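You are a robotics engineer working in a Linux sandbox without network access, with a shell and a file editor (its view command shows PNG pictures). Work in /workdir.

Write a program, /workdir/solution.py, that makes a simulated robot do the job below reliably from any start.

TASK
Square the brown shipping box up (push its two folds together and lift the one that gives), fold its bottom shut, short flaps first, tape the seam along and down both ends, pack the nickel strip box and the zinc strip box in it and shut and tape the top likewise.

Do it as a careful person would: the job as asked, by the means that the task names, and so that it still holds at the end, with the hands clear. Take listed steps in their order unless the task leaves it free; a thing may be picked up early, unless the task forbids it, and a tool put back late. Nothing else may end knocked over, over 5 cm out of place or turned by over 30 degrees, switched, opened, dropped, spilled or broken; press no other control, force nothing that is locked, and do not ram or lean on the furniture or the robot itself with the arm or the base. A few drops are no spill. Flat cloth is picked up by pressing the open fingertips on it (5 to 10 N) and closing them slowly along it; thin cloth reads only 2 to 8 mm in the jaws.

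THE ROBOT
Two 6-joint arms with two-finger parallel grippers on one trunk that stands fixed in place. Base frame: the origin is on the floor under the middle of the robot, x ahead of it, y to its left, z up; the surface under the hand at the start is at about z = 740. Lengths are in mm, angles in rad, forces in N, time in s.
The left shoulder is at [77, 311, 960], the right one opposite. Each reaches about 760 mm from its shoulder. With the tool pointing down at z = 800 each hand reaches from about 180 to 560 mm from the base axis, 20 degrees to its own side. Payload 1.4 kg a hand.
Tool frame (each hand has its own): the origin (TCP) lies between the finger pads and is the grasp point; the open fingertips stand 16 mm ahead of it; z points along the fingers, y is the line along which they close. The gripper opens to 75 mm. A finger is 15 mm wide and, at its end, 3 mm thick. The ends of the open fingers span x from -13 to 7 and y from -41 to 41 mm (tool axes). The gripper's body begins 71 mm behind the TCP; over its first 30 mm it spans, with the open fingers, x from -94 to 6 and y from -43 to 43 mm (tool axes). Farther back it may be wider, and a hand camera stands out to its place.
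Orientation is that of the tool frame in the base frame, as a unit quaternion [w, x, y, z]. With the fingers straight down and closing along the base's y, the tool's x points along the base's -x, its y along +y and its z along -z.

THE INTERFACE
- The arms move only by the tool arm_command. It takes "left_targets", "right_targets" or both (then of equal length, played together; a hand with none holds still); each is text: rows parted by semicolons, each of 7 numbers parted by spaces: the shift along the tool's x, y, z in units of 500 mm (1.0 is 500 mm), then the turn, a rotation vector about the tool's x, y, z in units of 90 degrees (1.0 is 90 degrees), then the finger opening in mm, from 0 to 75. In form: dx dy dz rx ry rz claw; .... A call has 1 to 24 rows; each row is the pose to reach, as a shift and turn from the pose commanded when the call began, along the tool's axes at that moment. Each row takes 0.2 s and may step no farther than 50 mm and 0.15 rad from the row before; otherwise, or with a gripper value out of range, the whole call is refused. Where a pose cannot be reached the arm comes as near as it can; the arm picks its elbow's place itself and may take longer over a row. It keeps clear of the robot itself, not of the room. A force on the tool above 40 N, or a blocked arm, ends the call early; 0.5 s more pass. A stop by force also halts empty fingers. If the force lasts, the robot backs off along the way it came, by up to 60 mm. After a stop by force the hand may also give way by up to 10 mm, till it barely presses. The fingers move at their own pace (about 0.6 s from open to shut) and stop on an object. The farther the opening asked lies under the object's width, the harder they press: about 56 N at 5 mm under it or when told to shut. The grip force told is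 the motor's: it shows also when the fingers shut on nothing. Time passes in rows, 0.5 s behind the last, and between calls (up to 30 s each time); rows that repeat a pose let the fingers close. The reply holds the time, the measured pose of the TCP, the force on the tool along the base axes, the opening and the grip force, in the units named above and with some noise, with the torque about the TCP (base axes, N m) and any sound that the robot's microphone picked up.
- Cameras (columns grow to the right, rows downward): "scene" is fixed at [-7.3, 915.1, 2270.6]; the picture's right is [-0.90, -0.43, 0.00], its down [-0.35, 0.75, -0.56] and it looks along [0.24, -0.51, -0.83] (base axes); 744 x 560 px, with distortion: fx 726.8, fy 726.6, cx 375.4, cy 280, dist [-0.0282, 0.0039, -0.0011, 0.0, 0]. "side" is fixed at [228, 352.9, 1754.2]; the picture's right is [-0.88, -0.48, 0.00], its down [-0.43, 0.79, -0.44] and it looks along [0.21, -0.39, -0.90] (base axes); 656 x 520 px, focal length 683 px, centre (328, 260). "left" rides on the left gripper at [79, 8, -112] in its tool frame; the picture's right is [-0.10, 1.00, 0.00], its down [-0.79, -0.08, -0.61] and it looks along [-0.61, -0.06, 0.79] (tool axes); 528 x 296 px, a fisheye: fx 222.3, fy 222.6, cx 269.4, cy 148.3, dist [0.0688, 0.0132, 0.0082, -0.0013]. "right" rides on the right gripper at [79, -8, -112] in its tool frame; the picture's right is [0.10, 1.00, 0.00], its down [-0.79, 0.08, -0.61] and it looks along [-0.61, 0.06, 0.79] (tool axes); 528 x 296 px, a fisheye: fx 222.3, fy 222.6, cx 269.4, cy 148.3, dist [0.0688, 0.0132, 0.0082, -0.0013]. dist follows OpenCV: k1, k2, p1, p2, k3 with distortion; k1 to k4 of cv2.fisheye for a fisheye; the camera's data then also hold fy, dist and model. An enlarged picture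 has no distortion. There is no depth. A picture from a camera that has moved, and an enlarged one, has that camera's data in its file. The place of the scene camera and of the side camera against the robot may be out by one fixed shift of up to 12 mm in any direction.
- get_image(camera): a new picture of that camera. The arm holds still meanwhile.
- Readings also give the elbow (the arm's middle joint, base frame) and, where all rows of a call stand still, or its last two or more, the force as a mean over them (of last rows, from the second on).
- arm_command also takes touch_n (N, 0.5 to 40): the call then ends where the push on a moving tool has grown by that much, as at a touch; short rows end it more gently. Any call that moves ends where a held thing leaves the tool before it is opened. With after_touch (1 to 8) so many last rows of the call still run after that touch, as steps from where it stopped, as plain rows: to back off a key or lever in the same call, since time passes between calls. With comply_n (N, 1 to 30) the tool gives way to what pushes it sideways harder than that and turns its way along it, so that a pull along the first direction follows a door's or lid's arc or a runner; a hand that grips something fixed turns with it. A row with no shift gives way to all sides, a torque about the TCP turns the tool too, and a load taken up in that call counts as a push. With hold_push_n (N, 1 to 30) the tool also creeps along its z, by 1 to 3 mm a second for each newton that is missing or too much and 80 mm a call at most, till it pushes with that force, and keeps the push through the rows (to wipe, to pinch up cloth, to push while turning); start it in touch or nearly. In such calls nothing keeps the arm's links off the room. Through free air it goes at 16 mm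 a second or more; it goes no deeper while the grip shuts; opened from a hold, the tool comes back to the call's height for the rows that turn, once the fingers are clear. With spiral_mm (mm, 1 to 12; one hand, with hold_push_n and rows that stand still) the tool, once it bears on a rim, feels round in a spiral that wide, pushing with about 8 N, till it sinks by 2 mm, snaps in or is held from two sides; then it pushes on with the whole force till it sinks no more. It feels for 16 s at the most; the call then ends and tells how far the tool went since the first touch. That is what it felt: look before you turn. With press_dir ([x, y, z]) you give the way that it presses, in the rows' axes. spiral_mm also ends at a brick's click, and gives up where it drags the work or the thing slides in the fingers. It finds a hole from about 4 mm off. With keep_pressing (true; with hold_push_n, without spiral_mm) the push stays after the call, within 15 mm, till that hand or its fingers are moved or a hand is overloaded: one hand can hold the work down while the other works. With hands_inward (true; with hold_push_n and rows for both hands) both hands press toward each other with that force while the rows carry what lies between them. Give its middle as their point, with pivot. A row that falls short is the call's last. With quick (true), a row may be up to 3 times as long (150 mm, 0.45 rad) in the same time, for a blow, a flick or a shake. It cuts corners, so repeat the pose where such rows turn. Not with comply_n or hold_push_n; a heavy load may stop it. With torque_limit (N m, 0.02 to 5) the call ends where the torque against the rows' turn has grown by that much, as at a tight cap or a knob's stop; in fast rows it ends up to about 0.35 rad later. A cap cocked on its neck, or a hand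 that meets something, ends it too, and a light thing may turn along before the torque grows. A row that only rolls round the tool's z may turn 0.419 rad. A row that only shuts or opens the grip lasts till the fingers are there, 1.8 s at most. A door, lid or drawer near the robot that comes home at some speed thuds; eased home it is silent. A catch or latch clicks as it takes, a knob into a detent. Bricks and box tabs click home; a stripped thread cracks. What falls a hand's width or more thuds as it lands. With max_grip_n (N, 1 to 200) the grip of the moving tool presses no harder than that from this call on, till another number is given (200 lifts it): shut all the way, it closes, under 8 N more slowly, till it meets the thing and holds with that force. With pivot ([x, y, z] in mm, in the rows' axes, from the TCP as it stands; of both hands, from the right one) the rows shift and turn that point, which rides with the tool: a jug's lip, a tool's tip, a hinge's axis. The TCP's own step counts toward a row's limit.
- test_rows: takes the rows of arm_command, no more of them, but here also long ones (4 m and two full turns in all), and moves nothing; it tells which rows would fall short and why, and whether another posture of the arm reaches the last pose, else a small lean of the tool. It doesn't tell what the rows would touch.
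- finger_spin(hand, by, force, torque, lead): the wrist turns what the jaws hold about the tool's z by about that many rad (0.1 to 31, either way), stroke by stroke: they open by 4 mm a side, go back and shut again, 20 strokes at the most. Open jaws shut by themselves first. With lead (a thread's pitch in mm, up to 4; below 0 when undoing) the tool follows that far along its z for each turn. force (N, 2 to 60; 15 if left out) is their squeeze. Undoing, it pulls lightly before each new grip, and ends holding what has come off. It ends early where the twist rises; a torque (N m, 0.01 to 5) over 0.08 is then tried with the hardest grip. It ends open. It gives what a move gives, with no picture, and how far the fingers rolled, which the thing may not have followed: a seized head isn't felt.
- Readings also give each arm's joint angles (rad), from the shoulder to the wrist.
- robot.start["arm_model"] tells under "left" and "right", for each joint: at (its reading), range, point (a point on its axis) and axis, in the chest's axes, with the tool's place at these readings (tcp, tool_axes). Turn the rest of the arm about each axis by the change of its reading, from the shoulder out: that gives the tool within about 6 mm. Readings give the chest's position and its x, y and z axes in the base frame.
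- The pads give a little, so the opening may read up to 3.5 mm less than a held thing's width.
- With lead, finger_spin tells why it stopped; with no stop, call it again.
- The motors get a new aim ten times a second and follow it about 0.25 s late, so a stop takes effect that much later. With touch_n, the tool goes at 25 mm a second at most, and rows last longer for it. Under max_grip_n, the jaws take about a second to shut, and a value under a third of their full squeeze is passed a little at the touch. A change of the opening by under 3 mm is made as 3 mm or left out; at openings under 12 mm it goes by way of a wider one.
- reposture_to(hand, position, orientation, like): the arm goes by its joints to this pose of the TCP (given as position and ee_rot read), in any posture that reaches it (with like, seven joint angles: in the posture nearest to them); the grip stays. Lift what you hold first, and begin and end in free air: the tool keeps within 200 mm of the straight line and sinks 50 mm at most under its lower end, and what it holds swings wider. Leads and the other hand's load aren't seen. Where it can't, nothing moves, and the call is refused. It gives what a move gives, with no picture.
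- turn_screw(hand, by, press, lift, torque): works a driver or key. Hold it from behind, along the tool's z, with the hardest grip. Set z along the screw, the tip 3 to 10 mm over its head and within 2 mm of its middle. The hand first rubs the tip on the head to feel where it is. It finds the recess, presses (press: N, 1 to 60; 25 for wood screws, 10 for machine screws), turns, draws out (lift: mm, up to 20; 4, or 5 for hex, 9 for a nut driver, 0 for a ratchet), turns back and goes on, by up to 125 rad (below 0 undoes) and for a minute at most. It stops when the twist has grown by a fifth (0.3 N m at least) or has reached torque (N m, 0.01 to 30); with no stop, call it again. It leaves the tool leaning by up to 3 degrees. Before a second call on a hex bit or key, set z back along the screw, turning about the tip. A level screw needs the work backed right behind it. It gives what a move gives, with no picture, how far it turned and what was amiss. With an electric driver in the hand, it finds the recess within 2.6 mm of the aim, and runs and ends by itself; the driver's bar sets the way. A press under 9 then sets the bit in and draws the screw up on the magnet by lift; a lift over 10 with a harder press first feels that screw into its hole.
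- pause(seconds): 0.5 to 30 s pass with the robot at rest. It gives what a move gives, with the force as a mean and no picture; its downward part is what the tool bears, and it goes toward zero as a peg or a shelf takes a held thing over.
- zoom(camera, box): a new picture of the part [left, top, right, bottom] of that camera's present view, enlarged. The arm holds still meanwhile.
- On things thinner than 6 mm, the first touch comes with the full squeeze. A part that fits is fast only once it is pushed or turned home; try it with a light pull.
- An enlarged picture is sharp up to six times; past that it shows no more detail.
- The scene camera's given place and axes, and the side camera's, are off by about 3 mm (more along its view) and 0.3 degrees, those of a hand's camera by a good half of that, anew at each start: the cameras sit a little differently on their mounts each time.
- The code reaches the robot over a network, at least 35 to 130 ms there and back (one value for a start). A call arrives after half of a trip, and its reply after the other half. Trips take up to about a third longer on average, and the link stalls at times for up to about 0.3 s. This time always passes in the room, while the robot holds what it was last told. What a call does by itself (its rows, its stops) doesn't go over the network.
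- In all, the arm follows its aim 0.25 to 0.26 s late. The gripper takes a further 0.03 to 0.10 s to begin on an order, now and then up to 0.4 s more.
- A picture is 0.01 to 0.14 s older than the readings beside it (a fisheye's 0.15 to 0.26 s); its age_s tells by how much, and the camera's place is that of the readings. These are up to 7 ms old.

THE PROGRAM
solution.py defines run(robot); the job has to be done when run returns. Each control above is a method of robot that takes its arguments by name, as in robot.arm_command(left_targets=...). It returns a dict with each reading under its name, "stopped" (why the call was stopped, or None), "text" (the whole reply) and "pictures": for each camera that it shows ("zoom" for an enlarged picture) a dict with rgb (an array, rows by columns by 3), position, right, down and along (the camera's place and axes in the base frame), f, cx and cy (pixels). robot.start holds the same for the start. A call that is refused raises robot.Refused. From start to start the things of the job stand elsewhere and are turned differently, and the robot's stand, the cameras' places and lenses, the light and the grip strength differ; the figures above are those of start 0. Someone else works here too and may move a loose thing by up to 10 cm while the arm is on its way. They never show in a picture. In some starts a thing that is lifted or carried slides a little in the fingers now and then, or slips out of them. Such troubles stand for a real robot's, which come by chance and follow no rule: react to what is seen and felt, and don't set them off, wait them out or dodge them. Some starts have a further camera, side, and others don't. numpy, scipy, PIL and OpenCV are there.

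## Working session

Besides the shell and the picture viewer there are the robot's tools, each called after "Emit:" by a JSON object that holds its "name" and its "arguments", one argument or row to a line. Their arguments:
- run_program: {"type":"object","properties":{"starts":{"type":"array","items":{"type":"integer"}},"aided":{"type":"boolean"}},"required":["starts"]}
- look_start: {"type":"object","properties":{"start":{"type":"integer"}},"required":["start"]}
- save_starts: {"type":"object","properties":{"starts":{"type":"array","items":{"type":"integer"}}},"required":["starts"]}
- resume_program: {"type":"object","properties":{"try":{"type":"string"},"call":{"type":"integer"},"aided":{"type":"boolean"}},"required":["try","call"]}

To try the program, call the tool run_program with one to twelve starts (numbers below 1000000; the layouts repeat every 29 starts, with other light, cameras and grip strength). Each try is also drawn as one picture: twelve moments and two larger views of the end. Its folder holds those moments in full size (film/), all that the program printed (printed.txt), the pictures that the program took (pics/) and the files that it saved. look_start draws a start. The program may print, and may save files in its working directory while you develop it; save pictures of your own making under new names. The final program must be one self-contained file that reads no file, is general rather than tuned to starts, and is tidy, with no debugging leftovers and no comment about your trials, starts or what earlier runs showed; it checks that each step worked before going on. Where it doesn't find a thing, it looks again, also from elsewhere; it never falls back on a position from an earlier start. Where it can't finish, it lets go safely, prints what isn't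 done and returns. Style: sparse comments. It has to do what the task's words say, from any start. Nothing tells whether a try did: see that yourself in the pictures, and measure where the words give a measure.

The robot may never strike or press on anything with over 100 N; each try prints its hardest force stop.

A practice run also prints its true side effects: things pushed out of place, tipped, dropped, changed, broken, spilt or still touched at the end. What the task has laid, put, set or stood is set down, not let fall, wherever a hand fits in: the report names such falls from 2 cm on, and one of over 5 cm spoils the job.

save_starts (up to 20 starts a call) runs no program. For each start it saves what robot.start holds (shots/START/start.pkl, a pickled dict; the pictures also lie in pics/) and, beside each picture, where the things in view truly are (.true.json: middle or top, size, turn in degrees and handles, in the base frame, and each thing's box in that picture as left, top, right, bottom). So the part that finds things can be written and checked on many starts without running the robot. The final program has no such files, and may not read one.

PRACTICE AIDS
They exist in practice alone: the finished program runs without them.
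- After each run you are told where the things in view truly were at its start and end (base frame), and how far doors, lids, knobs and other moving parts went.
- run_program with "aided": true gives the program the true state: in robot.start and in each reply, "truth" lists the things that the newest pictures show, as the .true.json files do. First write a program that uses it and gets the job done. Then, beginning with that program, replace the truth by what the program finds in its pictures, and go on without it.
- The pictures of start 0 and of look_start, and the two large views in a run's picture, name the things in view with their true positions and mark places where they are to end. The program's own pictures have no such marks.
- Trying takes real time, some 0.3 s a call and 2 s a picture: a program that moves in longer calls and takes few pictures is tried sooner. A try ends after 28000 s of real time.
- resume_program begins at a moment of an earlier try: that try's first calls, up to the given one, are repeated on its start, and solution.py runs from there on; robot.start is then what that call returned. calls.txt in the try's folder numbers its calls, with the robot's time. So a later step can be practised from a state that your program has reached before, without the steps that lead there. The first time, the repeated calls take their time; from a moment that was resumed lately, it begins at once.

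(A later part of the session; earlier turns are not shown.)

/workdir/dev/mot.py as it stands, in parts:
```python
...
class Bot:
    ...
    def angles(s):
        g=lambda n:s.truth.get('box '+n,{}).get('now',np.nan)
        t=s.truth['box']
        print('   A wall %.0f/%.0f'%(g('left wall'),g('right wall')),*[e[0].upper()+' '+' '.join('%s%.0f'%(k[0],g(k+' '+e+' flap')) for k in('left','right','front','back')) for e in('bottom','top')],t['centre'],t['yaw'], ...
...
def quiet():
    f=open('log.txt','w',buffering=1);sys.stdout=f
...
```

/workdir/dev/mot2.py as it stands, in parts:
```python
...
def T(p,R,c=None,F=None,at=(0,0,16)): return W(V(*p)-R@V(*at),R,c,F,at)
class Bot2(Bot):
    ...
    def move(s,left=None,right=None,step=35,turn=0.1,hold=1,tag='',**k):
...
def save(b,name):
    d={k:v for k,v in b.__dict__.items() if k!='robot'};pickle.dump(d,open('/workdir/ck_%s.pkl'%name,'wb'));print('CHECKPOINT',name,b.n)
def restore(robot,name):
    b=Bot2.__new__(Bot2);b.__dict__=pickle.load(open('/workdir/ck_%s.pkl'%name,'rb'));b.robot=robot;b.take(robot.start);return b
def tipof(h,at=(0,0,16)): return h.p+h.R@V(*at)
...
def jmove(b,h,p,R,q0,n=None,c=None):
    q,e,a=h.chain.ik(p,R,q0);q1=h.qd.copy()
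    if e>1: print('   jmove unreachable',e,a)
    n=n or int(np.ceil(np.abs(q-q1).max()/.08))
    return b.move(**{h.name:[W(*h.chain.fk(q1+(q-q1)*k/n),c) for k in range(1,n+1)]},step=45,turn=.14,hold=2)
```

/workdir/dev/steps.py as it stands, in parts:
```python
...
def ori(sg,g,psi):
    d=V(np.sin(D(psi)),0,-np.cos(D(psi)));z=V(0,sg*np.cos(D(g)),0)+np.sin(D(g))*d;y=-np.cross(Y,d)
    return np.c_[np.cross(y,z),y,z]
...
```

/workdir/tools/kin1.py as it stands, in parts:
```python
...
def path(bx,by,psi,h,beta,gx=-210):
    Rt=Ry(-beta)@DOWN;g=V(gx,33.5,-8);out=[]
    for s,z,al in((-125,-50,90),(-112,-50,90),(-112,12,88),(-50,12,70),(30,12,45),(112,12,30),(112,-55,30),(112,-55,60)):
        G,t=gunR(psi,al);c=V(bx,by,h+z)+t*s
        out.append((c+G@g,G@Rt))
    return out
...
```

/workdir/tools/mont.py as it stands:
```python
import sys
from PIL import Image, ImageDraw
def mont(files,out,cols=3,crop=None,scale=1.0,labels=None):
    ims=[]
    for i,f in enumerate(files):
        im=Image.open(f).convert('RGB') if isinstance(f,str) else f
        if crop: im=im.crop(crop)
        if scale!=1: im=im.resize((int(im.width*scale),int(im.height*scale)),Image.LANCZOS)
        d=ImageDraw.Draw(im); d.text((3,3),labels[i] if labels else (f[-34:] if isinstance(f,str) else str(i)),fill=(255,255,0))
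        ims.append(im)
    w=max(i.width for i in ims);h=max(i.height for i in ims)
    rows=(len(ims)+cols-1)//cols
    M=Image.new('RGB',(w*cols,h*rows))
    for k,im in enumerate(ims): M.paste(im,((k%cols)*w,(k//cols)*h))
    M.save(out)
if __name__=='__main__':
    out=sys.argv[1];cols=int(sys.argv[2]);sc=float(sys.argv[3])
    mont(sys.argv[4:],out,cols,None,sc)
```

View /workdir/view/b.png

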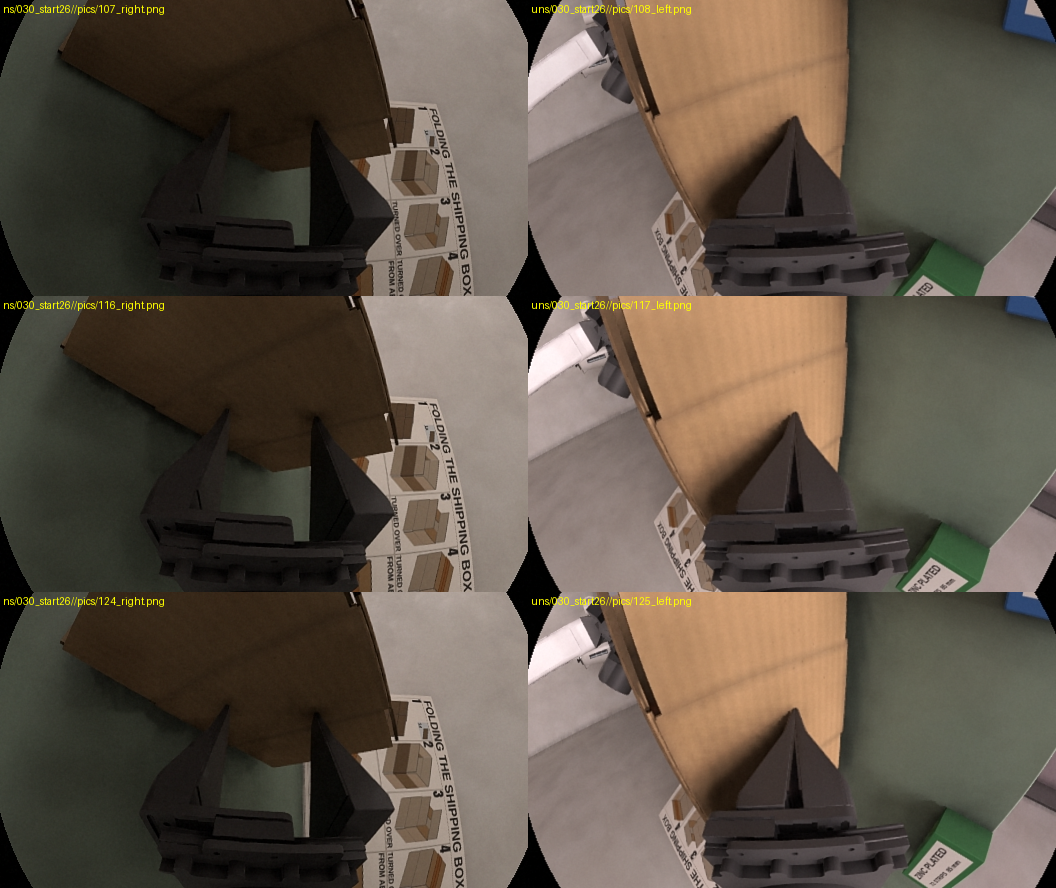

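```bash
cd /workdir; cat dev/geo.py dev/mot.py dev/mot2.py dev/steps.py; echo ------; cat solution.py; cat tools/prn.sh tools/zs.sh 2>/dev/null; ls . tools
```

```text
import numpy as np, cv2, json, pickle
from scipy.spatial.transform import Rotation as Rot
def unit(v):
    v=np.asarray(v,float); return v/np.linalg.norm(v)
def rot(axis,a): return Rot.from_rotvec(unit(axis)*a).as_matrix()
def q2R(q): return Rot.from_quat([q[1],q[2],q[3],q[0]]).as_matrix()
def R2q(R):
    x,y,z,w=Rot.from_matrix(R).as_quat(); return [w,x,y,z]
def rv(R): return Rot.from_matrix(R).as_rotvec()
def camR(c): return np.array([c['right'],c['down'],c['along']],float)
def project(c,P):
    P=np.atleast_2d(np.asarray(P,float))
    X=(P-np.asarray(c['position']))@camR(c).T
    f=c['f'];fy=c.get('fy',f)
    if c.get('model')=='fisheye':
        r=np.hypot(X[:,0],X[:,1])+1e-9; th=np.arctan2(r,X[:,2]);k=c['dist']
        d=th*(1+k[0]*th**2+k[1]*th**4+k[2]*th**6+k[3]*th**8)
        x=X[:,0]/r*d;y=X[:,1]/r*d
    else:
        x=X[:,0]/X[:,2];y=X[:,1]/X[:,2]
        if c.get('dist') is not None:
            k1,k2,p1,p2,k3=c['dist'];r2=x*x+y*y;s=1+k1*r2+k2*r2**2+k3*r2**3
            x,y=x*s+2*p1*x*y+p2*(r2+2*x*x),y*s+p1*(r2+2*y*y)+2*p2*x*y
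    return np.c_[x*f+c['cx'],y*fy+c['cy']]
def rays(c,uv):
    uv=np.atleast_2d(np.asarray(uv,float));f=c['f'];fy=c.get('fy',f)
    x=(uv[:,0]-c['cx'])/f;y=(uv[:,1]-c['cy'])/fy
    if c.get('model')=='fisheye':
        d=np.hypot(x,y)+1e-9;k=c['dist'];th=d.copy()
        for _ in range(12):
            th-=(th*(1+k[0]*th**2+k[1]*th**4+k[2]*th**6+k[3]*th**8)-d)/(1+3*k[0]*th**2+5*k[1]*th**4+7*k[2]*th**6+9*k[3]*th**8)
        D=np.c_[x/d*np.sin(th),y/d*np.sin(th),np.cos(th)]
    else:
        if c.get('dist') is not None:
            u=cv2.undistortPoints(np.c_[x,y].reshape(-1,1,2),np.eye(3),np.array(c['dist'],float)).reshape(-1,2);x,y=u.T
        D=np.c_[x,y,np.ones_like(x)];D/=np.linalg.norm(D,axis=1,keepdims=True)
    return D@camR(c)
def onz(c,uv,z):
    D=rays(c,uv);p=np.asarray(c['position'],float)
    return p+D*((z-p[2])/D[:,2])[:,None]
def load(path):
    c=json.load(open(path.replace('.png','.json')));c['rgb']=cv2.imread(path)[:,:,::-1].copy();return c
def topview(c,z,x0=50,x1=950,y0=-750,y1=450,s=1.0):
    xs=np.arange(x1,x0,-s);ys=np.arange(y1,y0,-s)
    X,Y=np.meshgrid(xs,ys,indexing='ij')
    uv=project(c,np.c_[X.ravel(),Y.ravel(),np.full(X.size,z)]).astype(np.float32)
    return cv2.remap(c['rgb'],uv[:,0].reshape(X.shape),uv[:,1].reshape(X.shape),cv2.INTER_LINEAR)
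class Chain:
    def __init__(s,m):
        k=[0,1,3,4,5,6]
        s.at=np.array(m['at'])[k];s.ax=np.array([unit(m['axis'][i]) for i in k]);s.pt=np.array(m['point'])[k]+[0,0,960]
        s.lo,s.hi=np.array(m['range'])[k].T
        s.p=np.array(m['tcp'])+[0,0,960];U,_,V=np.linalg.svd(np.array(m['tool_axes']).T);s.R=U@V
    def fk(s,q,full=False):
        R=np.eye(3);t=np.zeros(3);A=[];P=[]
        for i in range(6):
            A.append(R@s.ax[i]);P.append(R@s.pt[i]+t)
            Ri=cv2.Rodrigues(s.ax[i]*(q[i]-s.at[i]))[0]
            t=R@(s.pt[i]-Ri@s.pt[i])+t;R=R@Ri
        p=R@s.p+t;R=R@s.R
        return (p,R,np.array(A),np.array(P)) if full else (p,R)
    def ik(s,p,R,q0,it=60):
        q=np.array(q0,float)
        for _ in range(it):
            pp,RR,A,P=s.fk(q,True)
            e=np.r_[(p-pp)/200,cv2.Rodrigues(R@RR.T)[0].ravel()]
            if np.abs(e).max()<1e-4:break
            J=np.r_[np.cross(A,pp-P).T/200,A.T]
            d=np.linalg.solve(J.T@J+1e-3*np.eye(6),J.T@e)
            q=np.clip(q+d*min(1,.4/np.abs(d).max()),s.lo,s.hi)
        return q,np.linalg.norm(e[:3])*200,np.linalg.norm(e[3:])
from geo import *
import time
np.set_printoptions(precision=2,suppress=True,linewidth=170)
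X,Y,Z=np.eye(3)
DOWN=np.diag([-1.,1,-1])
D=np.radians
def V(*a): return np.array(a,float)
def Rz(d): return rot(Z,D(d))
def Rx(d): return rot(X,D(d))
def Ry(d): return rot(Y,D(d))
MODEL=pickle.load(open('/workdir/shots/0/start.pkl','rb'))['arm_model']
def ii(v): return '('+','.join('%.0f'%a for a in v)+')'
class Hand:
    def __init__(s,name,r):
        s.name=name;s.chain=Chain(MODEL[name]);s.read(r);s.sync();s.claw=float(np.clip(round(s.gap),0,75))
        if r[name+'_grasp_force']>5: s.claw=0.
    def read(s,r):
        n=s.name;s.p=V(*r[n+'_position']);s.R=q2R(r[n+'_ee_rot']);s.q=V(*r[n+'_joint angles'])[[0,1,3,4,5,6]]
        s.f=V(*r.get(n+'_mean force',r[n+'_force']));s.tq=V(*r[n+'_torque']);s.gap=r[n+'_finger_gap'];s.grip=r[n+'_grasp_force']
    def sync(s): s.cp=s.p.copy();s.cR=s.R.copy()
    def __str__(s):
        return f"{s.name[0]} p{ii(s.p)} dp{ii(s.p-s.cp)} dR{ii(np.degrees(rv(s.R@s.cR.T)))} f{ii(s.f)} gap{s.gap:.0f} q{ii(np.degrees(s.q))}"
class Bot:
    def __init__(s,robot):
        s.robot=robot;s.r=robot.start;s.L=Hand('left',s.r);s.R=Hand('right',s.r);s.truth={};s.n=0;s.take(s.r);s.cams=dict(s.r.get('pictures',{}));s.verbose=True
    def take(s,r):
        if 'left_position' in r: s.r=r;s.L.read(r);s.R.read(r)
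        for t in r.get('truth',[]): s.truth[t['name'].replace('brown shipping ','')]=t
        return r
    def call(s,name,**k):
        s.n+=1;return s.take(getattr(s.robot,name)(**k))
    def pic(s,cam):
        s.cams[cam]=s.call('get_image',camera=cam)['pictures'][cam];return s.cams[cam]
    def zoom(s,cam,box): return s.call('zoom',camera=cam,box=[float(b) for b in box])['pictures']['zoom']
    def zoomat(s,cam,P,size):
        c=s.cams[cam];u=project(c,P)[0];h=size/2*c['f']/np.linalg.norm(P-c['position'])
        H,W=c['rgb'].shape[:2];h=min(h,H/2);w=min(h*W/H,W/2);u=np.clip(u,[w,h],[W-w,H-h])
        return s.zoom(cam,[max(0,u[0]-w),max(0,u[1]-h),min(W,u[0]+w),min(H,u[1]+h)])
    def repost(s,h,p,R,q=None):
        k={} if q is None else {'like':[float(v) for v in np.insert(q,2,0)]}
        r=s.call('reposture_to',hand=h.name,position=[float(v) for v in p],orientation=[float(v) for v in R2q(R)],**k)
        h.cp=V(*p);h.cR=R.copy()
        if s.verbose: print(s.n,'repost',r['stopped'],h)
    def move(s,left=None,right=None,step=40,turn=0.12,hold=0,tag='',**k):
        paths={h:(w if isinstance(w,list) else [w]) for h,w in((s.L,left),(s.R,right)) if w is not None}
        m=max(len(w) for w in paths.values());rows={h:[] for h in paths};cur={h:(h.cp,h.cR,h.claw) for h in paths}
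        for i in range(m):
            nx={};n=1
            for h,w in paths.items():
                t=tuple(w[min(i,len(w)-1)])+(None,None);t=[cur[h][j] if t[j] is None else t[j] for j in range(3)];t[0]=V(*t[0]);nx[h]=t
                n=max(n,int(np.ceil(np.linalg.norm(t[0]-cur[h][0])/step-1e-6)),int(np.ceil(np.linalg.norm(rv(t[1]@cur[h][1].T))/turn-1e-6)))
            for h in paths:
                a,b=cur[h],nx[h];w=rv(b[1]@a[1].T)
                for j in range(1,n+1): rows[h].append((a[0]+(b[0]-a[0])*j/n,Rot.from_rotvec(w*j/n).as_matrix()@a[1],b[2]))
            cur=nx
        for h in rows:
            q=h.q
            for p,R,c in rows[h]:
                q,e,a=h.chain.ik(p,R,q)
                if e>2 or a>.02: print('   UNREACHABLE',h.name,p,'%.0f %.2f'%(e,a),q);break
            rows[h]+=[rows[h][-1]]*hold
        N=len(next(iter(rows.values())));per=int(np.ceil(N/np.ceil(N/24)))
        for i in range(0,N,per):
            a={}
            for h in rows:
                a[h.name+'_targets']='; '.join(' '.join('%.5f'%v for v in np.r_[h.cR.T@(p-h.cp)/500,rv(h.cR.T@R)/(np.pi/2),c]) for p,R,c in rows[h][i:i+per])
            t0=time.time();r=s.call('arm_command',**a,**k)
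            for h in rows: h.cp,h.cR,h.claw=rows[h][i:i+per][-1]
            if s.verbose:
                ex={a:b for a,b in r.items() if not a.startswith(('left','right','chest')) and a not in('text','truth','pictures','stopped','t')}
                print(s.n,tag,*[str(h) for h in rows],(r['stopped'] or '')[:80],str(ex)[:150] if ex else '')
            if r['stopped']:
                for h in rows: h.sync()
                return r
        return r
    def show(s,*names):
        for k,t in s.truth.items():
            if not names or any(n in k for n in names): print('   T',k,{a:b for a,b in t.items() if a in('centre','yaw','tilt','now','handles','foot_top_z')})
    def angles(s):
        g=lambda n:s.truth.get('box '+n,{}).get('now',np.nan)
        t=s.truth['box']
        print('   A wall %.0f/%.0f'%(g('left wall'),g('right wall')),*[e[0].upper()+' '+' '.join('%s%.0f'%(k[0],g(k+' '+e+' flap')) for k in('left','right','front','back')) for e in('bottom','top')],t['centre'],t['yaw'],t['tilt'])
def tip(p,R,c=None): return (V(*p)-16*R[:,2],R,c)
def aim(z,xhint):
    z=unit(z);x=unit(np.asarray(xhint,float)-z*np.dot(xhint,z));return np.c_[x,np.cross(z,x),z]
import builtins,os
def quiet():
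    f=open('log.txt','w',buffering=1);sys.stdout=f
import sys
from mot import *
KP=V(80,80,80,10,10,10)
FRIC=D(V(.35,1.2,1.2,1.0,.9,.9))
class Arm:
    def __init__(s,name,r):
        s.name=name;s.chain=Chain(MODEL[name]);s.read(r);s.claw=75. if s.gap>70 else float(s.gap)
        if s.grip>5: s.claw=0.
        s.mass=0;s.com=V(0,0,0);s.sync()
    read=Hand.read
    def sync(s):
        s.cp,s.cR=s.p.copy(),s.R.copy();s.gp,s.gR=s.p.copy(),s.R.copy();s.qd=s.q.copy();s.lead=np.zeros(6);s.F=np.zeros(3);s.at=V(0,0,16)
    def command(s,p,R,F,at):
        q,e,a=s.chain.ik(p,R,s.qd)
        if e>2 or a>.02: print('   UNREACHABLE',s.name,ii(p),'%.0f %.2f'%(e,a),ii(np.degrees(q)))
        s.lead=np.clip(s.lead+(q-s.qd)/.004,-1,1);s.qd=q
        _,_,A,P=s.chain.fk(q,True)
        tau=np.cross(A,p+R@at-P)@F/1000+np.cross(A,p+R@s.com-P)@(Z*9.81*s.mass)/1000
        qc=q+s.lead*FRIC+tau/KP
        if (qc<s.chain.lo).any() or (qc>s.chain.hi).any(): print('   CLIPPED',s.name,ii(np.degrees(qc)))
        return s.chain.fk(np.clip(qc,s.chain.lo+.005,s.chain.hi-.005))
    def __str__(s):
        return f"{s.name[0]} p{ii(s.p)} e{ii(s.p-s.gp)} eR{ii(np.degrees(rv(s.R@s.gR.T)))} f{ii(s.f)} gap{s.gap:.0f} q{ii(np.degrees(s.q))}"
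def W(p=None,R=None,c=None,F=None,at=None): return dict(p=p,R=R,c=c,F=F,at=at)
def T(p,R,c=None,F=None,at=(0,0,16)): return W(V(*p)-R@V(*at),R,c,F,at)
class Bot2(Bot):
    def __init__(s,robot):
        s.robot=robot;s.r=robot.start;s.L=Arm('left',s.r);s.R=Arm('right',s.r);s.truth={};s.n=0;s.take(s.r);s.verbose=True;s.cams=dict(s.r.get('pictures',{}))
    def repost(s,h,p,R,q=None):
        k={} if q is None else {'like':[float(v) for v in np.insert(q,2,0)]}
        r=s.call('reposture_to',hand=h.name,position=[float(v) for v in p],orientation=[float(v) for v in R2q(R)],**k)
        h.sync();h.cp=V(*p);h.cR=R.copy();h.gp=V(*p);h.gR=R.copy();h.qd=h.chain.ik(h.gp,R,h.q)[0]
        print(s.n,'repost',r['stopped'] or '',h)
    def move(s,left=None,right=None,step=35,turn=0.1,hold=1,tag='',**k):
        paths={h:(w if isinstance(w,list) else [w]) for h,w in((s.L,left),(s.R,right)) if w is not None}
        m=max(len(w) for w in paths.values());rows={h:[] for h in paths}
        for i in range(m):
            nx={};n=1
            for h,w in paths.items():
                t=w[min(i,len(w)-1)]
                g=lambda k,d:d if t[k] is None else np.array(t[k],float)
                nx[h]=(g('p',h.gp),g('R',h.gR),float(g('c',h.claw)),g('F',h.F),g('at',h.at))
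                n=max(n,*np.ceil([np.linalg.norm(nx[h][0]-h.gp)/step-1e-6,np.linalg.norm(rv(nx[h][1]@h.gR.T))/turn-1e-6,np.linalg.norm(nx[h][3]-h.F)/2.5-1e-6]).astype(int))
            for h in paths:
                p,R,c,F,at=nx[h];w=rv(R@h.gR.T);a0=h.gp+h.gR@at;a1=p+R@at
                for j in range(1,n+1):
                    u=j/n;Ru=Rot.from_rotvec(w*u).as_matrix()@h.gR
                    rows[h].append(h.command(a0+(a1-a0)*u-Ru@at,Ru,h.F+(F-h.F)*u,at)+(c,))
                h.gp,h.gR,h.claw,h.F,h.at=nx[h]
        out={h:[] for h in rows};last={h:(h.cp,h.cR) for h in rows}
        for i in range(len(next(iter(rows.values())))):
            n=max(int(np.ceil(max(np.linalg.norm(rows[h][i][0]-last[h][0])/48,np.linalg.norm(rv(rows[h][i][1]@last[h][1].T))/.145,1e-6))) for h in rows)
            for h in rows:
                p,R,c=rows[h][i];p0,R0=last[h];w=rv(R@R0.T)
                out[h]+=[(p0+(p-p0)*j/n,Rot.from_rotvec(w*j/n).as_matrix()@R0,c) for j in range(1,n+1)];last[h]=(p,R)
        rows={h:v+[v[-1]]*hold for h,v in out.items()}
        N=len(next(iter(rows.values())));per=int(np.ceil(N/np.ceil(N/24)))
        for i in range(0,N,per):
            a={}
            for h in rows:
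                a[h.name+'_targets']='; '.join(' '.join('%.5f'%v for v in np.r_[h.cR.T@(p-h.cp)/500,rv(h.cR.T@R)/(np.pi/2),c]) for p,R,c in rows[h][i:i+per])
            r=s.call('arm_command',**a,**k)
            for h in rows: h.cp,h.cR,_=rows[h][i:i+per][-1]
            ex={a:b for a,b in r.items() if not a.startswith(('left','right','chest','stop')) or 'reach' in a}
            ex={a:b for a,b in ex.items() if a not in('text','truth','pictures','t')}
            if s.verbose and (i+per>=N or ex or r['stopped']): print(s.n,tag,*[str(h) for h in rows],(r['stopped'] or ''),str(ex)[:250] if ex else '')
            if r['stopped']:
                for h in rows: h.sync()
                return r
        return r
def ticket():
    i=0
    while True:
        try: os.mkdir('/tmp/ticket/%d'%i);return i
        except FileExistsError: i+=1
def save(b,name):
    d={k:v for k,v in b.__dict__.items() if k!='robot'};pickle.dump(d,open('/workdir/ck_%s.pkl'%name,'wb'));print('CHECKPOINT',name,b.n)
def restore(robot,name):
    b=Bot2.__new__(Bot2);b.__dict__=pickle.load(open('/workdir/ck_%s.pkl'%name,'rb'));b.robot=robot;b.take(robot.start);return b
def tipof(h,at=(0,0,16)): return h.p+h.R@V(*at)
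def gunR(psi,al):
    t=V(np.cos(D(psi)),np.sin(D(psi)),0);a=D(al)
    x=-(t*np.cos(a)+Z*np.sin(a));y=-t*np.sin(a)+Z*np.cos(a)
    return np.c_[x,y,np.cross(x,y)]
def jmove(b,h,p,R,q0,n=None,c=None):
    q,e,a=h.chain.ik(p,R,q0);q1=h.qd.copy()
    if e>1: print('   jmove unreachable',e,a)
    n=n or int(np.ceil(np.abs(q-q1).max()/.08))
    return b.move(**{h.name:[W(*h.chain.fk(q1+(q-q1)*k/n),c) for k in range(1,n+1)]},step=45,turn=.14,hold=2)
from mot2 import *
CAMPOS={'left':V(79,8,-112),'right':V(79,-8,-112)}
RL=Rx(-35)@DOWN;RR=Rx(38)@DOWN;GR=7;aL=(0,-2.5,16);aR=(0,GR/2+2.5,16);a0=(0,2.5,16)
def pop(b,x,yl):
    L,R=b.L,b.R;hR=7
    b.move(left=T((x,yl,790),RL,0,0*Z,aL),right=T((x,yl-350,790),RR,0,0*Z,a0))
    b.move(left=T((x,yl,743),RL,0,-2*Z,aL),right=T((x,yl-350,743),RR,0,-2*Z,a0),step=15,hold=2)
    zt=tipof(R,a0)[2];yl=tipof(L,aL)[1]
    b.move(right=[T((x,yl-348,zt+5),RR,0,0*Z,a0),T((x,yl-324,zt+4),RR,0,0*Z,a0)],step=5)
    yc=tipof(R,a0)[1]
    b.move(right=T((x,yc-6,756),RR,0,0*Z,a0))
    b.move(right=T((x,yc-6,756),RR,GR,0*Z,aR),hold=4)
    b.move(right=T((x,yc-2,738+hR),RR,GR,-2*Z,aR),step=5,hold=2)
    b.move(right=T((x,yc,738+hR),RR,GR,(0,8,0),aR),left=W(F=(0,-6,-2)))
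    print('seat',tipof(R,aR)[1]-yc)
    b.move(right=T((x,yc,738+hR+28),RR,GR,None,aR),step=5)
    b.move(left=W(F=(0,-18,-2)),right=W(F=(0,18,-1.8)),hold=2)
    return yc+135
def arcpt(x,yf,th):
    t=D(th);d=V(0,-np.cos(t),np.sin(t));n=V(0,-np.sin(t),-np.cos(t))
    s=min(18,max(0,th-20)*.4)
    u=d if th>69 else V(0,-np.cos(D(69)),np.sin(D(69)))
    return V(x,yf,742)+135*d-s*u+min(3,s/3)*n
def ori(sg,g,psi):
    d=V(np.sin(D(psi)),0,-np.cos(D(psi)));z=V(0,sg*np.cos(D(g)),0)+np.sin(D(g))*d;y=-np.cross(Y,d)
    return np.c_[np.cross(y,z),y,z]
def flip(b,c0,c1,zmid,look,F=8,lean=50):
    L,R=b.L,b.R;RLf=Rx(-lean)@DOWN;aT=(-6,0,15);hw=[103]
    def pose(c,ps,out,f): return T(c+(hw[0]+out)*Y,RLf,0,-f*Y,aL),T(c-(hw[0]+out)*Y,ori(1,30,ps),56,f*Y,aT)
    def go(seq,**k):
        P=[pose(*s) for s in seq];return b.move(left=[p[0] for p in P],right=[p[1] for p in P],**k)
    l,r=pose(c0+60*Z,55,50,0)
    b.move(left=l);jmove(b,R,r['p'],r['R'],D(V(0,40,150,-60,30,85)),c=56)
    go([(c0,55,25,0),(c0,55,5,0)],step=20)
    go([(c0,55,-4,0),(c0,55,-4,F)],step=4,hold=2);look()
    hw[0]=(tipof(L,aL)[1]-tipof(R,aT)[1])/2;print('hw',hw)
    seq=[]
    for a in range(0,91,10):
        u=a/90;c=c0+(c1-c0)*u;c[2]=max(c[2]+10,zmid(a));seq.append((c,55-a,0,F))
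    go(seq[:2],step=15);look();go(seq[2:5],step=15);look();go(seq[5:],step=15);look()
    go([(c1,-35,0,F)],step=5,hold=2);look()
    go([(c1,-35,0,0),(c1,-35,25,0)],step=8);look()
------
import sys;sys.path.insert(0,'/workdir/dev')
from steps import *
def run(robot):
    quiet();b=restore(robot,'c');L,R=b.L,b.R
    def look():
        b.pic('right');b.pic('left');b.pic('side');b.angles();print('    ',b.truth['box left wall']['centre'],b.truth['box right wall']['centre'],tipof(L,aL),tipof(R,(6,30,15)),tipof(R,(6,-30,15)))
    b.move(right=T((358,-200,900),RR))
    c0=V(370,-17,813);F=8
    RLf=Rx(-50)@DOWN;aT=(6,0,15);hw=[103]
    def pose(c,ps,out,f): return T(c+(hw[0]+out)*Y,RLf,0,-f*Y,aL),T(c-(hw[0]+out)*Y,ori(1,30,ps),56,f*Y,aT)
    def go(seq,**k):
        P=[pose(*s) for s in seq];return b.move(left=[p[0] for p in P],right=[p[1] for p in P],**k)
    l,r=pose(c0+60*Z,55,50,0)
    b.move(left=l);jmove(b,R,r['p'],r['R'],D(V(0,40,150,-60,30,85)),c=56)
    go([(c0,55,25,0),(c0,55,5,0)],step=20)
    go([(c0,55,-6,0),(c0,55,-6,F)],step=4,hold=2);look()
    hw[0]=(tipof(L,aL)[1]-tipof(R,aT)[1])/2;print('hw',hw)
    for dz in (8,16,24,32):
        go([(c0+dz*Z,55,0,F)],step=4);look()
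#!/bin/bash
# logs of the last N runs: N [grep pattern] [width]
for d in $(ls -d /workdir/runs/*/ | sort -V | tail -$1); do echo "== $d"; f=$d/log.txt; [ -f $f ] || f=$d/printed.txt; grep -E "${2:-.}" $f | cut -c1-${3:-200}; done
#!/bin/bash
# montage of the last run's pictures: cols scale [pattern] [skip]
cd /workdir; d=${RUN:-$(ls -d runs/*/ | sort -V | tail -1)}; python3 tools/mont.py view/b.png ${1:-4} ${2:-0.62} $(ls $d/pics/*_${3:-zoom}.png | sort -V | tail -n +${4:-1} | head -${5:-24})
.:
ck_a.pkl
ck_a2.pkl
ck_b.pkl
ck_c.pkl
ck_d.pkl
ck_g.pkl
ck_h.pkl
dev
pics
runs
shots
solution.py
start0
tools
view

tools:
fit2.py
fitarm.py
gunmeas.py
hand.py
kin1.py
kin2.py
kin3.py
mont.py
ov1.py
pr.sh
prn.sh
zs.sh
```

View /workdir/start0/pics/000_scene.png

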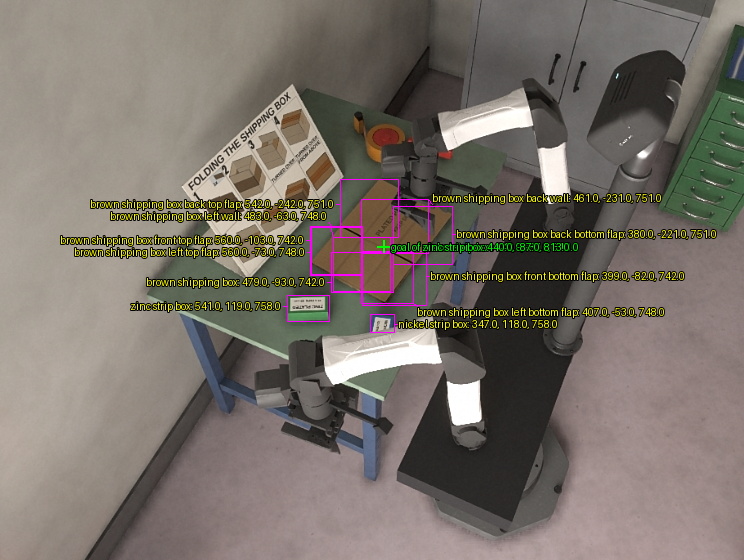

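```bash
cd /workdir; cat > solution.py <<'E'
import sys;sys.path.insert(0,'/workdir/dev')
from steps import *
def run(robot):
    quiet();b=restore(robot,'c');L,R=b.L,b.R
    def look():
        b.pic('right');b.pic('left');b.pic('side');b.angles();print('    ',b.truth['box left wall']['centre'],b.truth['box right wall']['centre'],tipof(L,aL),tipof(R,(6,30,15)),tipof(R,(6,-30,15)))
    b.move(right=T((358,-200,900),RR))
    c0=V(370,-17,813);F=8
    RLf=Rx(-50)@DOWN;aT=(6,0,15);hw=[103]
    def pose(c,ps,out,f): return T(c+(hw[0]+out)*Y,RLf,0,-f*Y,aL),T(c-(hw[0]+out)*Y,ori(1,30,ps),56,f*Y,aT)
    def go(seq,**k):
        P=[pose(*s) for s in seq];return b.move(left=[p[0] for p in P],right=[p[1] for p in P],**k)
    l,r=pose(c0+60*Z,55,50,0)
    b.move(left=l);jmove(b,R,r['p'],r['R'],D(V(0,40,150,-60,30,85)),c=56)
    go([(c0,55,25,0),(c0,55,5,0)],step=20)
    go([(c0,55,-6,0),(c0,55,-6,F)],step=4,hold=2)
    hw[0]=(tipof(L,aL)[1]-tipof(R,aT)[1])/2;print('hw',hw)
    go([(V(370,-17,890),55,0,F)],step=5);look()
    for a in (15,30,45,60,75,90):
        go([(V(370,-17,890),55-a,0,F)],step=4,turn=.04);look()
    go([(V(370,-17,853),-35,0,F)],step=4,hold=2);look()
    go([(V(370,-17,853),-35,0,0),(V(370,-17,853),-35,25,0)],step=4);look()
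    save(b,'e')
E
```

```text
(no output)
```

Emit:
{"name": "resume_program", "arguments": {
  "try": "027_start26",
  "call": 75,
  "aided": true
}}

```text
start 26: the program ran to its end; ended at 149 s after 41 calls; force stops 0; side effects: ct carton back top is still touched; picture: runs/031_start26/film.png
truly, at the start (base frame, mm): brown shipping box middle [350.0, -105.0, 742.0], turned -90.0 degrees; nickel strip box middle [361.0, 136.0, 758.0], turned 115.0 degrees; brown shipping box inside top [310.0, -105.0, 813.0], turned -90.0 degrees; zinc strip box middle [473.0, 180.0, 758.0], turned 133.0 degrees; brown shipping box left bottom flap middle [273.0, -75.0, 748.0], turned to 0.0 degrees (shut 90.0, open 0.0); brown shipping box front bottom flap middle [269.0, -105.0, 742.0], turned to 0.0 degrees (shut 90.0, open 0.0); brown shipping box left wall middle [350.0, -75.0, 748.0], turned to 2.0 degrees (shut 90.0, open 0.0); brown shipping box back bottom flap middle [269.0, -245.0, 751.0], turned to 0.0 degrees (shut 90.0, open 0.0); brown shipping box back wall middle [350.0, -245.0, 751.0], turned to 178.0 degrees (shut 90.0, open 0.0); brown shipping box left top flap middle [427.0, -75.0, 748.0], turned to 0.0 degrees (shut 90.0, open 0.0); brown shipping box front top flap middle [431.0, -105.0, 742.0], turned to 0.0 degrees (shut 90.0, open 0.0); brown shipping box right bottom flap middle [273.0, -275.0, 744.0], turned to -0.0 degrees (shut 90.0, open 0.0); brown shipping box right wall middle [350.0, -275.0, 744.0], turned to 2.0 degrees (shut 90.0, open 0.0); brown shipping box back top flap middle [431.0, -245.0, 751.0], turned to 0.0 degrees (shut 90.0, open 0.0); brown shipping box right top flap middle [428.0, -275.0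, 744.0], turned to -0.0 degrees (shut 90.0, open 0.0); red tape gun middle [389.0, -488.0, 769.0], turned 5.0 degrees
truly, at the end (base frame, mm): brown shipping box middle [364.0, -36.0, 746.0], turned -93.0 degrees; nickel strip box middle [246.0, 212.0, 758.0], turned 180.0 degrees; zinc strip box middle [519.0, 223.0, 758.0], turned 179.0 degrees; brown shipping box left wall middle [375.0, 54.0, 817.0], turned to 80.7 degrees (shut 90.0, open 0.0); brown shipping box left bottom flap middle [298.0, 58.0, 824.0], turned to -0.0 degrees (shut 90.0, open 0.0); brown shipping box back wall middle [375.0, -59.0, 887.0], turned to 99.3 degrees (shut 90.0, open 0.0); brown shipping box right wall middle [364.0, -150.0, 816.0], turned to 80.7 degrees (shut 90.0, open 0.0); brown shipping box back top flap middle [456.0, -64.0, 876.0], turned to 6.0 degrees (shut 90.0, open 0.0); brown shipping box right top flap middle [441.0, -154.0, 809.0], turned to 0.3 degrees (shut 90.0, open 0.0); brown shipping box left top flap middle [452.0, 49.0, 810.0], turned to -0.0 degrees (shut 90.0, open 0.0); brown shipping box right bottom flap middle [287.0, -145.0, 823.0], turned to 0.0 degrees (shut 90.0, open 0.0); brown shipping box back bottom flap middle [294.0, -55.0, 895.0], turned to 0.1 degrees (shut 90.0, open 0.0); brown shipping box front bottom flap middle [283.0, -32.0, 754.0], turned to 1.0 degrees (shut 90.0, open 0.0); brown shipping box front top flap middle [445.0, -41.0, 742.0], turned to 5.3 degrees (shut 90.0, open 0.0); box leaflet middle [714.0, -135.0, 873.0], turned -90.0 degrees; red tape gun middle [389.0, -488.0, 769.0], turned 5.0 degrees
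truly, parts that move: brown shipping box left bottom flap turns from 90 (shut) to 0 (open) degrees: 0 at the start, 0 to 0 on the way, -0 at the end; brown shipping box front bottom flap turns from 90 (shut) to 0 (open) degrees: 0 at the start, 0 to 1.1 on the way, 1 at the end; brown shipping box left wall turns from 90 (shut) to 0 (open) degrees: 2 at the start, 2 to 115.9 on the way, 80.7 at the end; brown shipping box back bottom flap turns from 90 (shut) to 0 (open) degrees: 0 at the start, 0 to 0.1 on the way, 0.1 at the end; brown shipping box back wall turns from 90 (shut) to 0 (open) degrees: 178 at the start, 64.1 to 178 on the way, 99.3 at the end; brown shipping box left top flap turns from 90 (shut) to 0 (open) degrees: 0 at the start, 0 to 0 on the way, -0 at the end; brown shipping box front top flap turns from 90 (shut) to 0 (open) degrees: 0 at the start, 0 to 5.3 on the way, 5.3 at the end; brown shipping box right bottom flap turns from 90 (shut) to 0 (open) degrees: -0 at the start, -0 to -0 on the way, 0 at the end
```

```bash
cd /workdir; tools/prn.sh 1 . 220; tools/zs.sh 3 0.6 side
```

```text
== /workdir/runs/031_start26/
76  r p(360,-211,911) e(2,-1,-1) eR(-0,-0,-1) f(-4,2,-1) gap6 q(-2,20,105,56,52,-2)  
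77  l p(368,149,881) e(-2,-1,-0) eR(0,0,-0) f(-4,2,1) gap0 q(4,26,110,40,41,6)  
78  r p(364,-185,873) e(-4,1,-2) eR(0,1,0) f(1,-1,2) gap56 q(-11,27,147,-32,22,73)  
79  l p(364,104,820) e(-6,-1,-1) eR(-0,1,-0) f(-0,1,1) gap0 q(11,34,116,19,41,16) r p(365,-142,816) e(-3,-1,1) eR(0,-0,1) f(-0,-3,4) gap56 q(-2,48,147,-69,28,88)  
80  l p(365,94,820) e(-5,1,-1) eR(0,1,0) f(1,9,2) gap0 q(13,34,116,17,42,19) r p(366,-130,817) e(-2,-1,2) eR(0,-1,0) f(1,-10,3) gap56 q(1,49,147,-73,30,91)  
hw [np.float64(97.58289713903287)]
81  l p(370,96,891) e(0,1,-7) eR(1,1,0) f(-0,7,-3) gap0 q(12,24,110,32,43,19) r p(366,-130,889) e(-2,0,-2) eR(0,1,-0) f(2,-7,-4) gap56 q(1,25,151,-52,31,91)  
   A wall 90/90 B l-0 r0 f0 b0 T l-0 r-0 f0 b0 [371.0, -17.0, 811.0] -92.0 1
     [377.0, 85.0, 882.0] [370.0, -118.0, 884.0] [370.11  81.76 882.82] [ 385.4  -114.41  911.97] [ 350.4  -114.21  863.23]
85  l p(367,86,899) e(-3,-8,1) eR(-1,1,-1) f(1,2,-2) gap0 q(14,24,110,32,41,20) r p(364,-123,894) e(-5,8,2) eR(1,0,2) f(-1,-2,-3) gap56 q(2,22,145,-28,29,91)  
   A wall 116/116 B l-0 r0 f1 b0 T l-0 r-0 f0 b0 [367.0, -29.0, 776.0] -94.0 20
     [374.0, 74.0, 881.0] [360.0, -117.0, 813.0] [366.47  72.18 891.3 ] [ 387.77 -106.25  911.48] [ 341.63 -107.23  873.13]
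89  l p(366,85,900) e(-4,-9,2) eR(-1,1,-1) f(0,2,-2) gap0 q(14,24,110,32,40,20) r p(364,-122,898) e(-5,9,6) eR(2,-0,2) f(-3,-0,0) gap56 q(2,21,138,-6,29,92)  
   A wall 115/115 B l-0 r0 f1 b0 T l-0 r-0 f0 b0 [365.0, -29.0, 776.0] -95.0 20
     [374.0, 72.0, 881.0] [358.0, -119.0, 813.0] [365.8   71.15 892.36] [ 391.83 -105.37  909.75] [ 337.67 -106.5   883.96]
93  l p(366,84,901) e(-4,-10,3) eR(-2,1,-1) f(1,2,-2) gap0 q(14,24,110,32,40,20) r p(365,-122,898) e(-4,9,5) eR(2,-0,1) f(-4,-1,1) gap56 q(2,23,130,14,28,92)  
   A wall 112/112 B l-0 r0 f1 b0 T l-0 r-0 f0 b0 [364.0, -30.0, 773.0] -95.0 18
     [373.0, 71.0, 875.0] [356.0, -122.0, 813.0] [365.83  70.21 893.32] [ 394.71 -104.95  901.32] [ 335.67 -106.12  890.66]
97  l p(365,81,904) e(-5,-13,6) eR(-2,1,-2) f(1,0,-2) gap0 q(14,24,110,32,39,20) r p(369,-121,903) e(-1,10,11) eR(3,-1,1) f(-4,1,2) gap56 q(2,28,122,33,27,92)  
   A wall 92/92 B l-0 r0 f1 b0 T l-0 r-0 f0 b0 [363.0, -35.0, 742.0] -95.0 0
     [372.0, 68.0, 814.0] [355.0, -135.0, 814.0] [364.09  67.1  896.24] [ 398.74 -103.8   899.82] [ 338.89 -105.24  903.81]
101  l p(365,81,904) e(-5,-13,6) eR(-2,1,-2) f(0,1,-2) gap0 q(14,24,110,32,39,20) r p(374,-120,909) e(3,11,17) eR(4,-1,-0) f(-4,1,4) gap56 q(2,33,113,51,25,92)  
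   A wall 92/92 B l-0 r0 f1 b0 T l-0 r-0 f1 b0 [363.0, -35.0, 742.0] -95.0 0
     [371.0, 69.0, 814.0] [355.0, -134.0, 814.0] [364.41  66.9  896.74] [ 401.76 -102.68  898.27] [ 344.96 -104.1   917.54]
105  l p(365,81,906) e(-5,-14,7) eR(-3,1,-2) f(1,2,-2) gap0 q(14,24,109,32,39,20) r p(380,-119,914) e(9,11,22) eR(5,-2,-1) f(-2,2,5) gap56 q(2,39,105,68,24,91)  
   A wall 92/92 B l-0 r0 f1 b0 T l-0 r-0 f1 b1 [362.0, -35.0, 742.0] -94.0 0
     [370.0, 69.0, 814.0] [355.0, -134.0, 814.0] [364.8   66.68 897.78] [ 404.31 -102.36  896.68] [ 353.93 -103.81  929.24]
109  l p(370,79,902) e(0,-15,40) eR(-9,1,-1) f(1,9,13) gap0 q(13,25,112,25,33,21) r p(387,-122,909) e(16,9,54) eR(10,-1,-5) f(-4,-7,18) gap55 q(1,43,105,67,18,88)  
   A wall 92/92 B l-0 r0 f1 b0 T l-0 r-0 f3 b7 [363.0, -36.0, 744.0] -93.0 3
     [373.0, 68.0, 815.0] [360.0, -136.0, 815.0] [370.    64.45 895.39] [ 412.4  -105.03  893.31] [ 362.34 -106.71  926.34]
113  l p(368,117,863) e(-2,-2,1) eR(-2,0,-0) f(-4,-2,1) gap0 q(8,28,113,29,39,13) r p(393,-151,905) e(21,4,50) eR(8,-3,-5) f(-4,0,17) gap55 q(-4,45,102,74,22,81)  
   A wall 81/81 B l-0 r0 f1 b0 T l-0 r0 f5 b6 [364.0, -36.0, 746.0] -93.0 5
     [375.0, 54.0, 817.0] [364.0, -150.0, 816.0] [367.46 103.21 854.62] [ 418.33 -134.8   889.76] [ 367.42 -135.1   921.51]
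CHECKPOINT e 116
```

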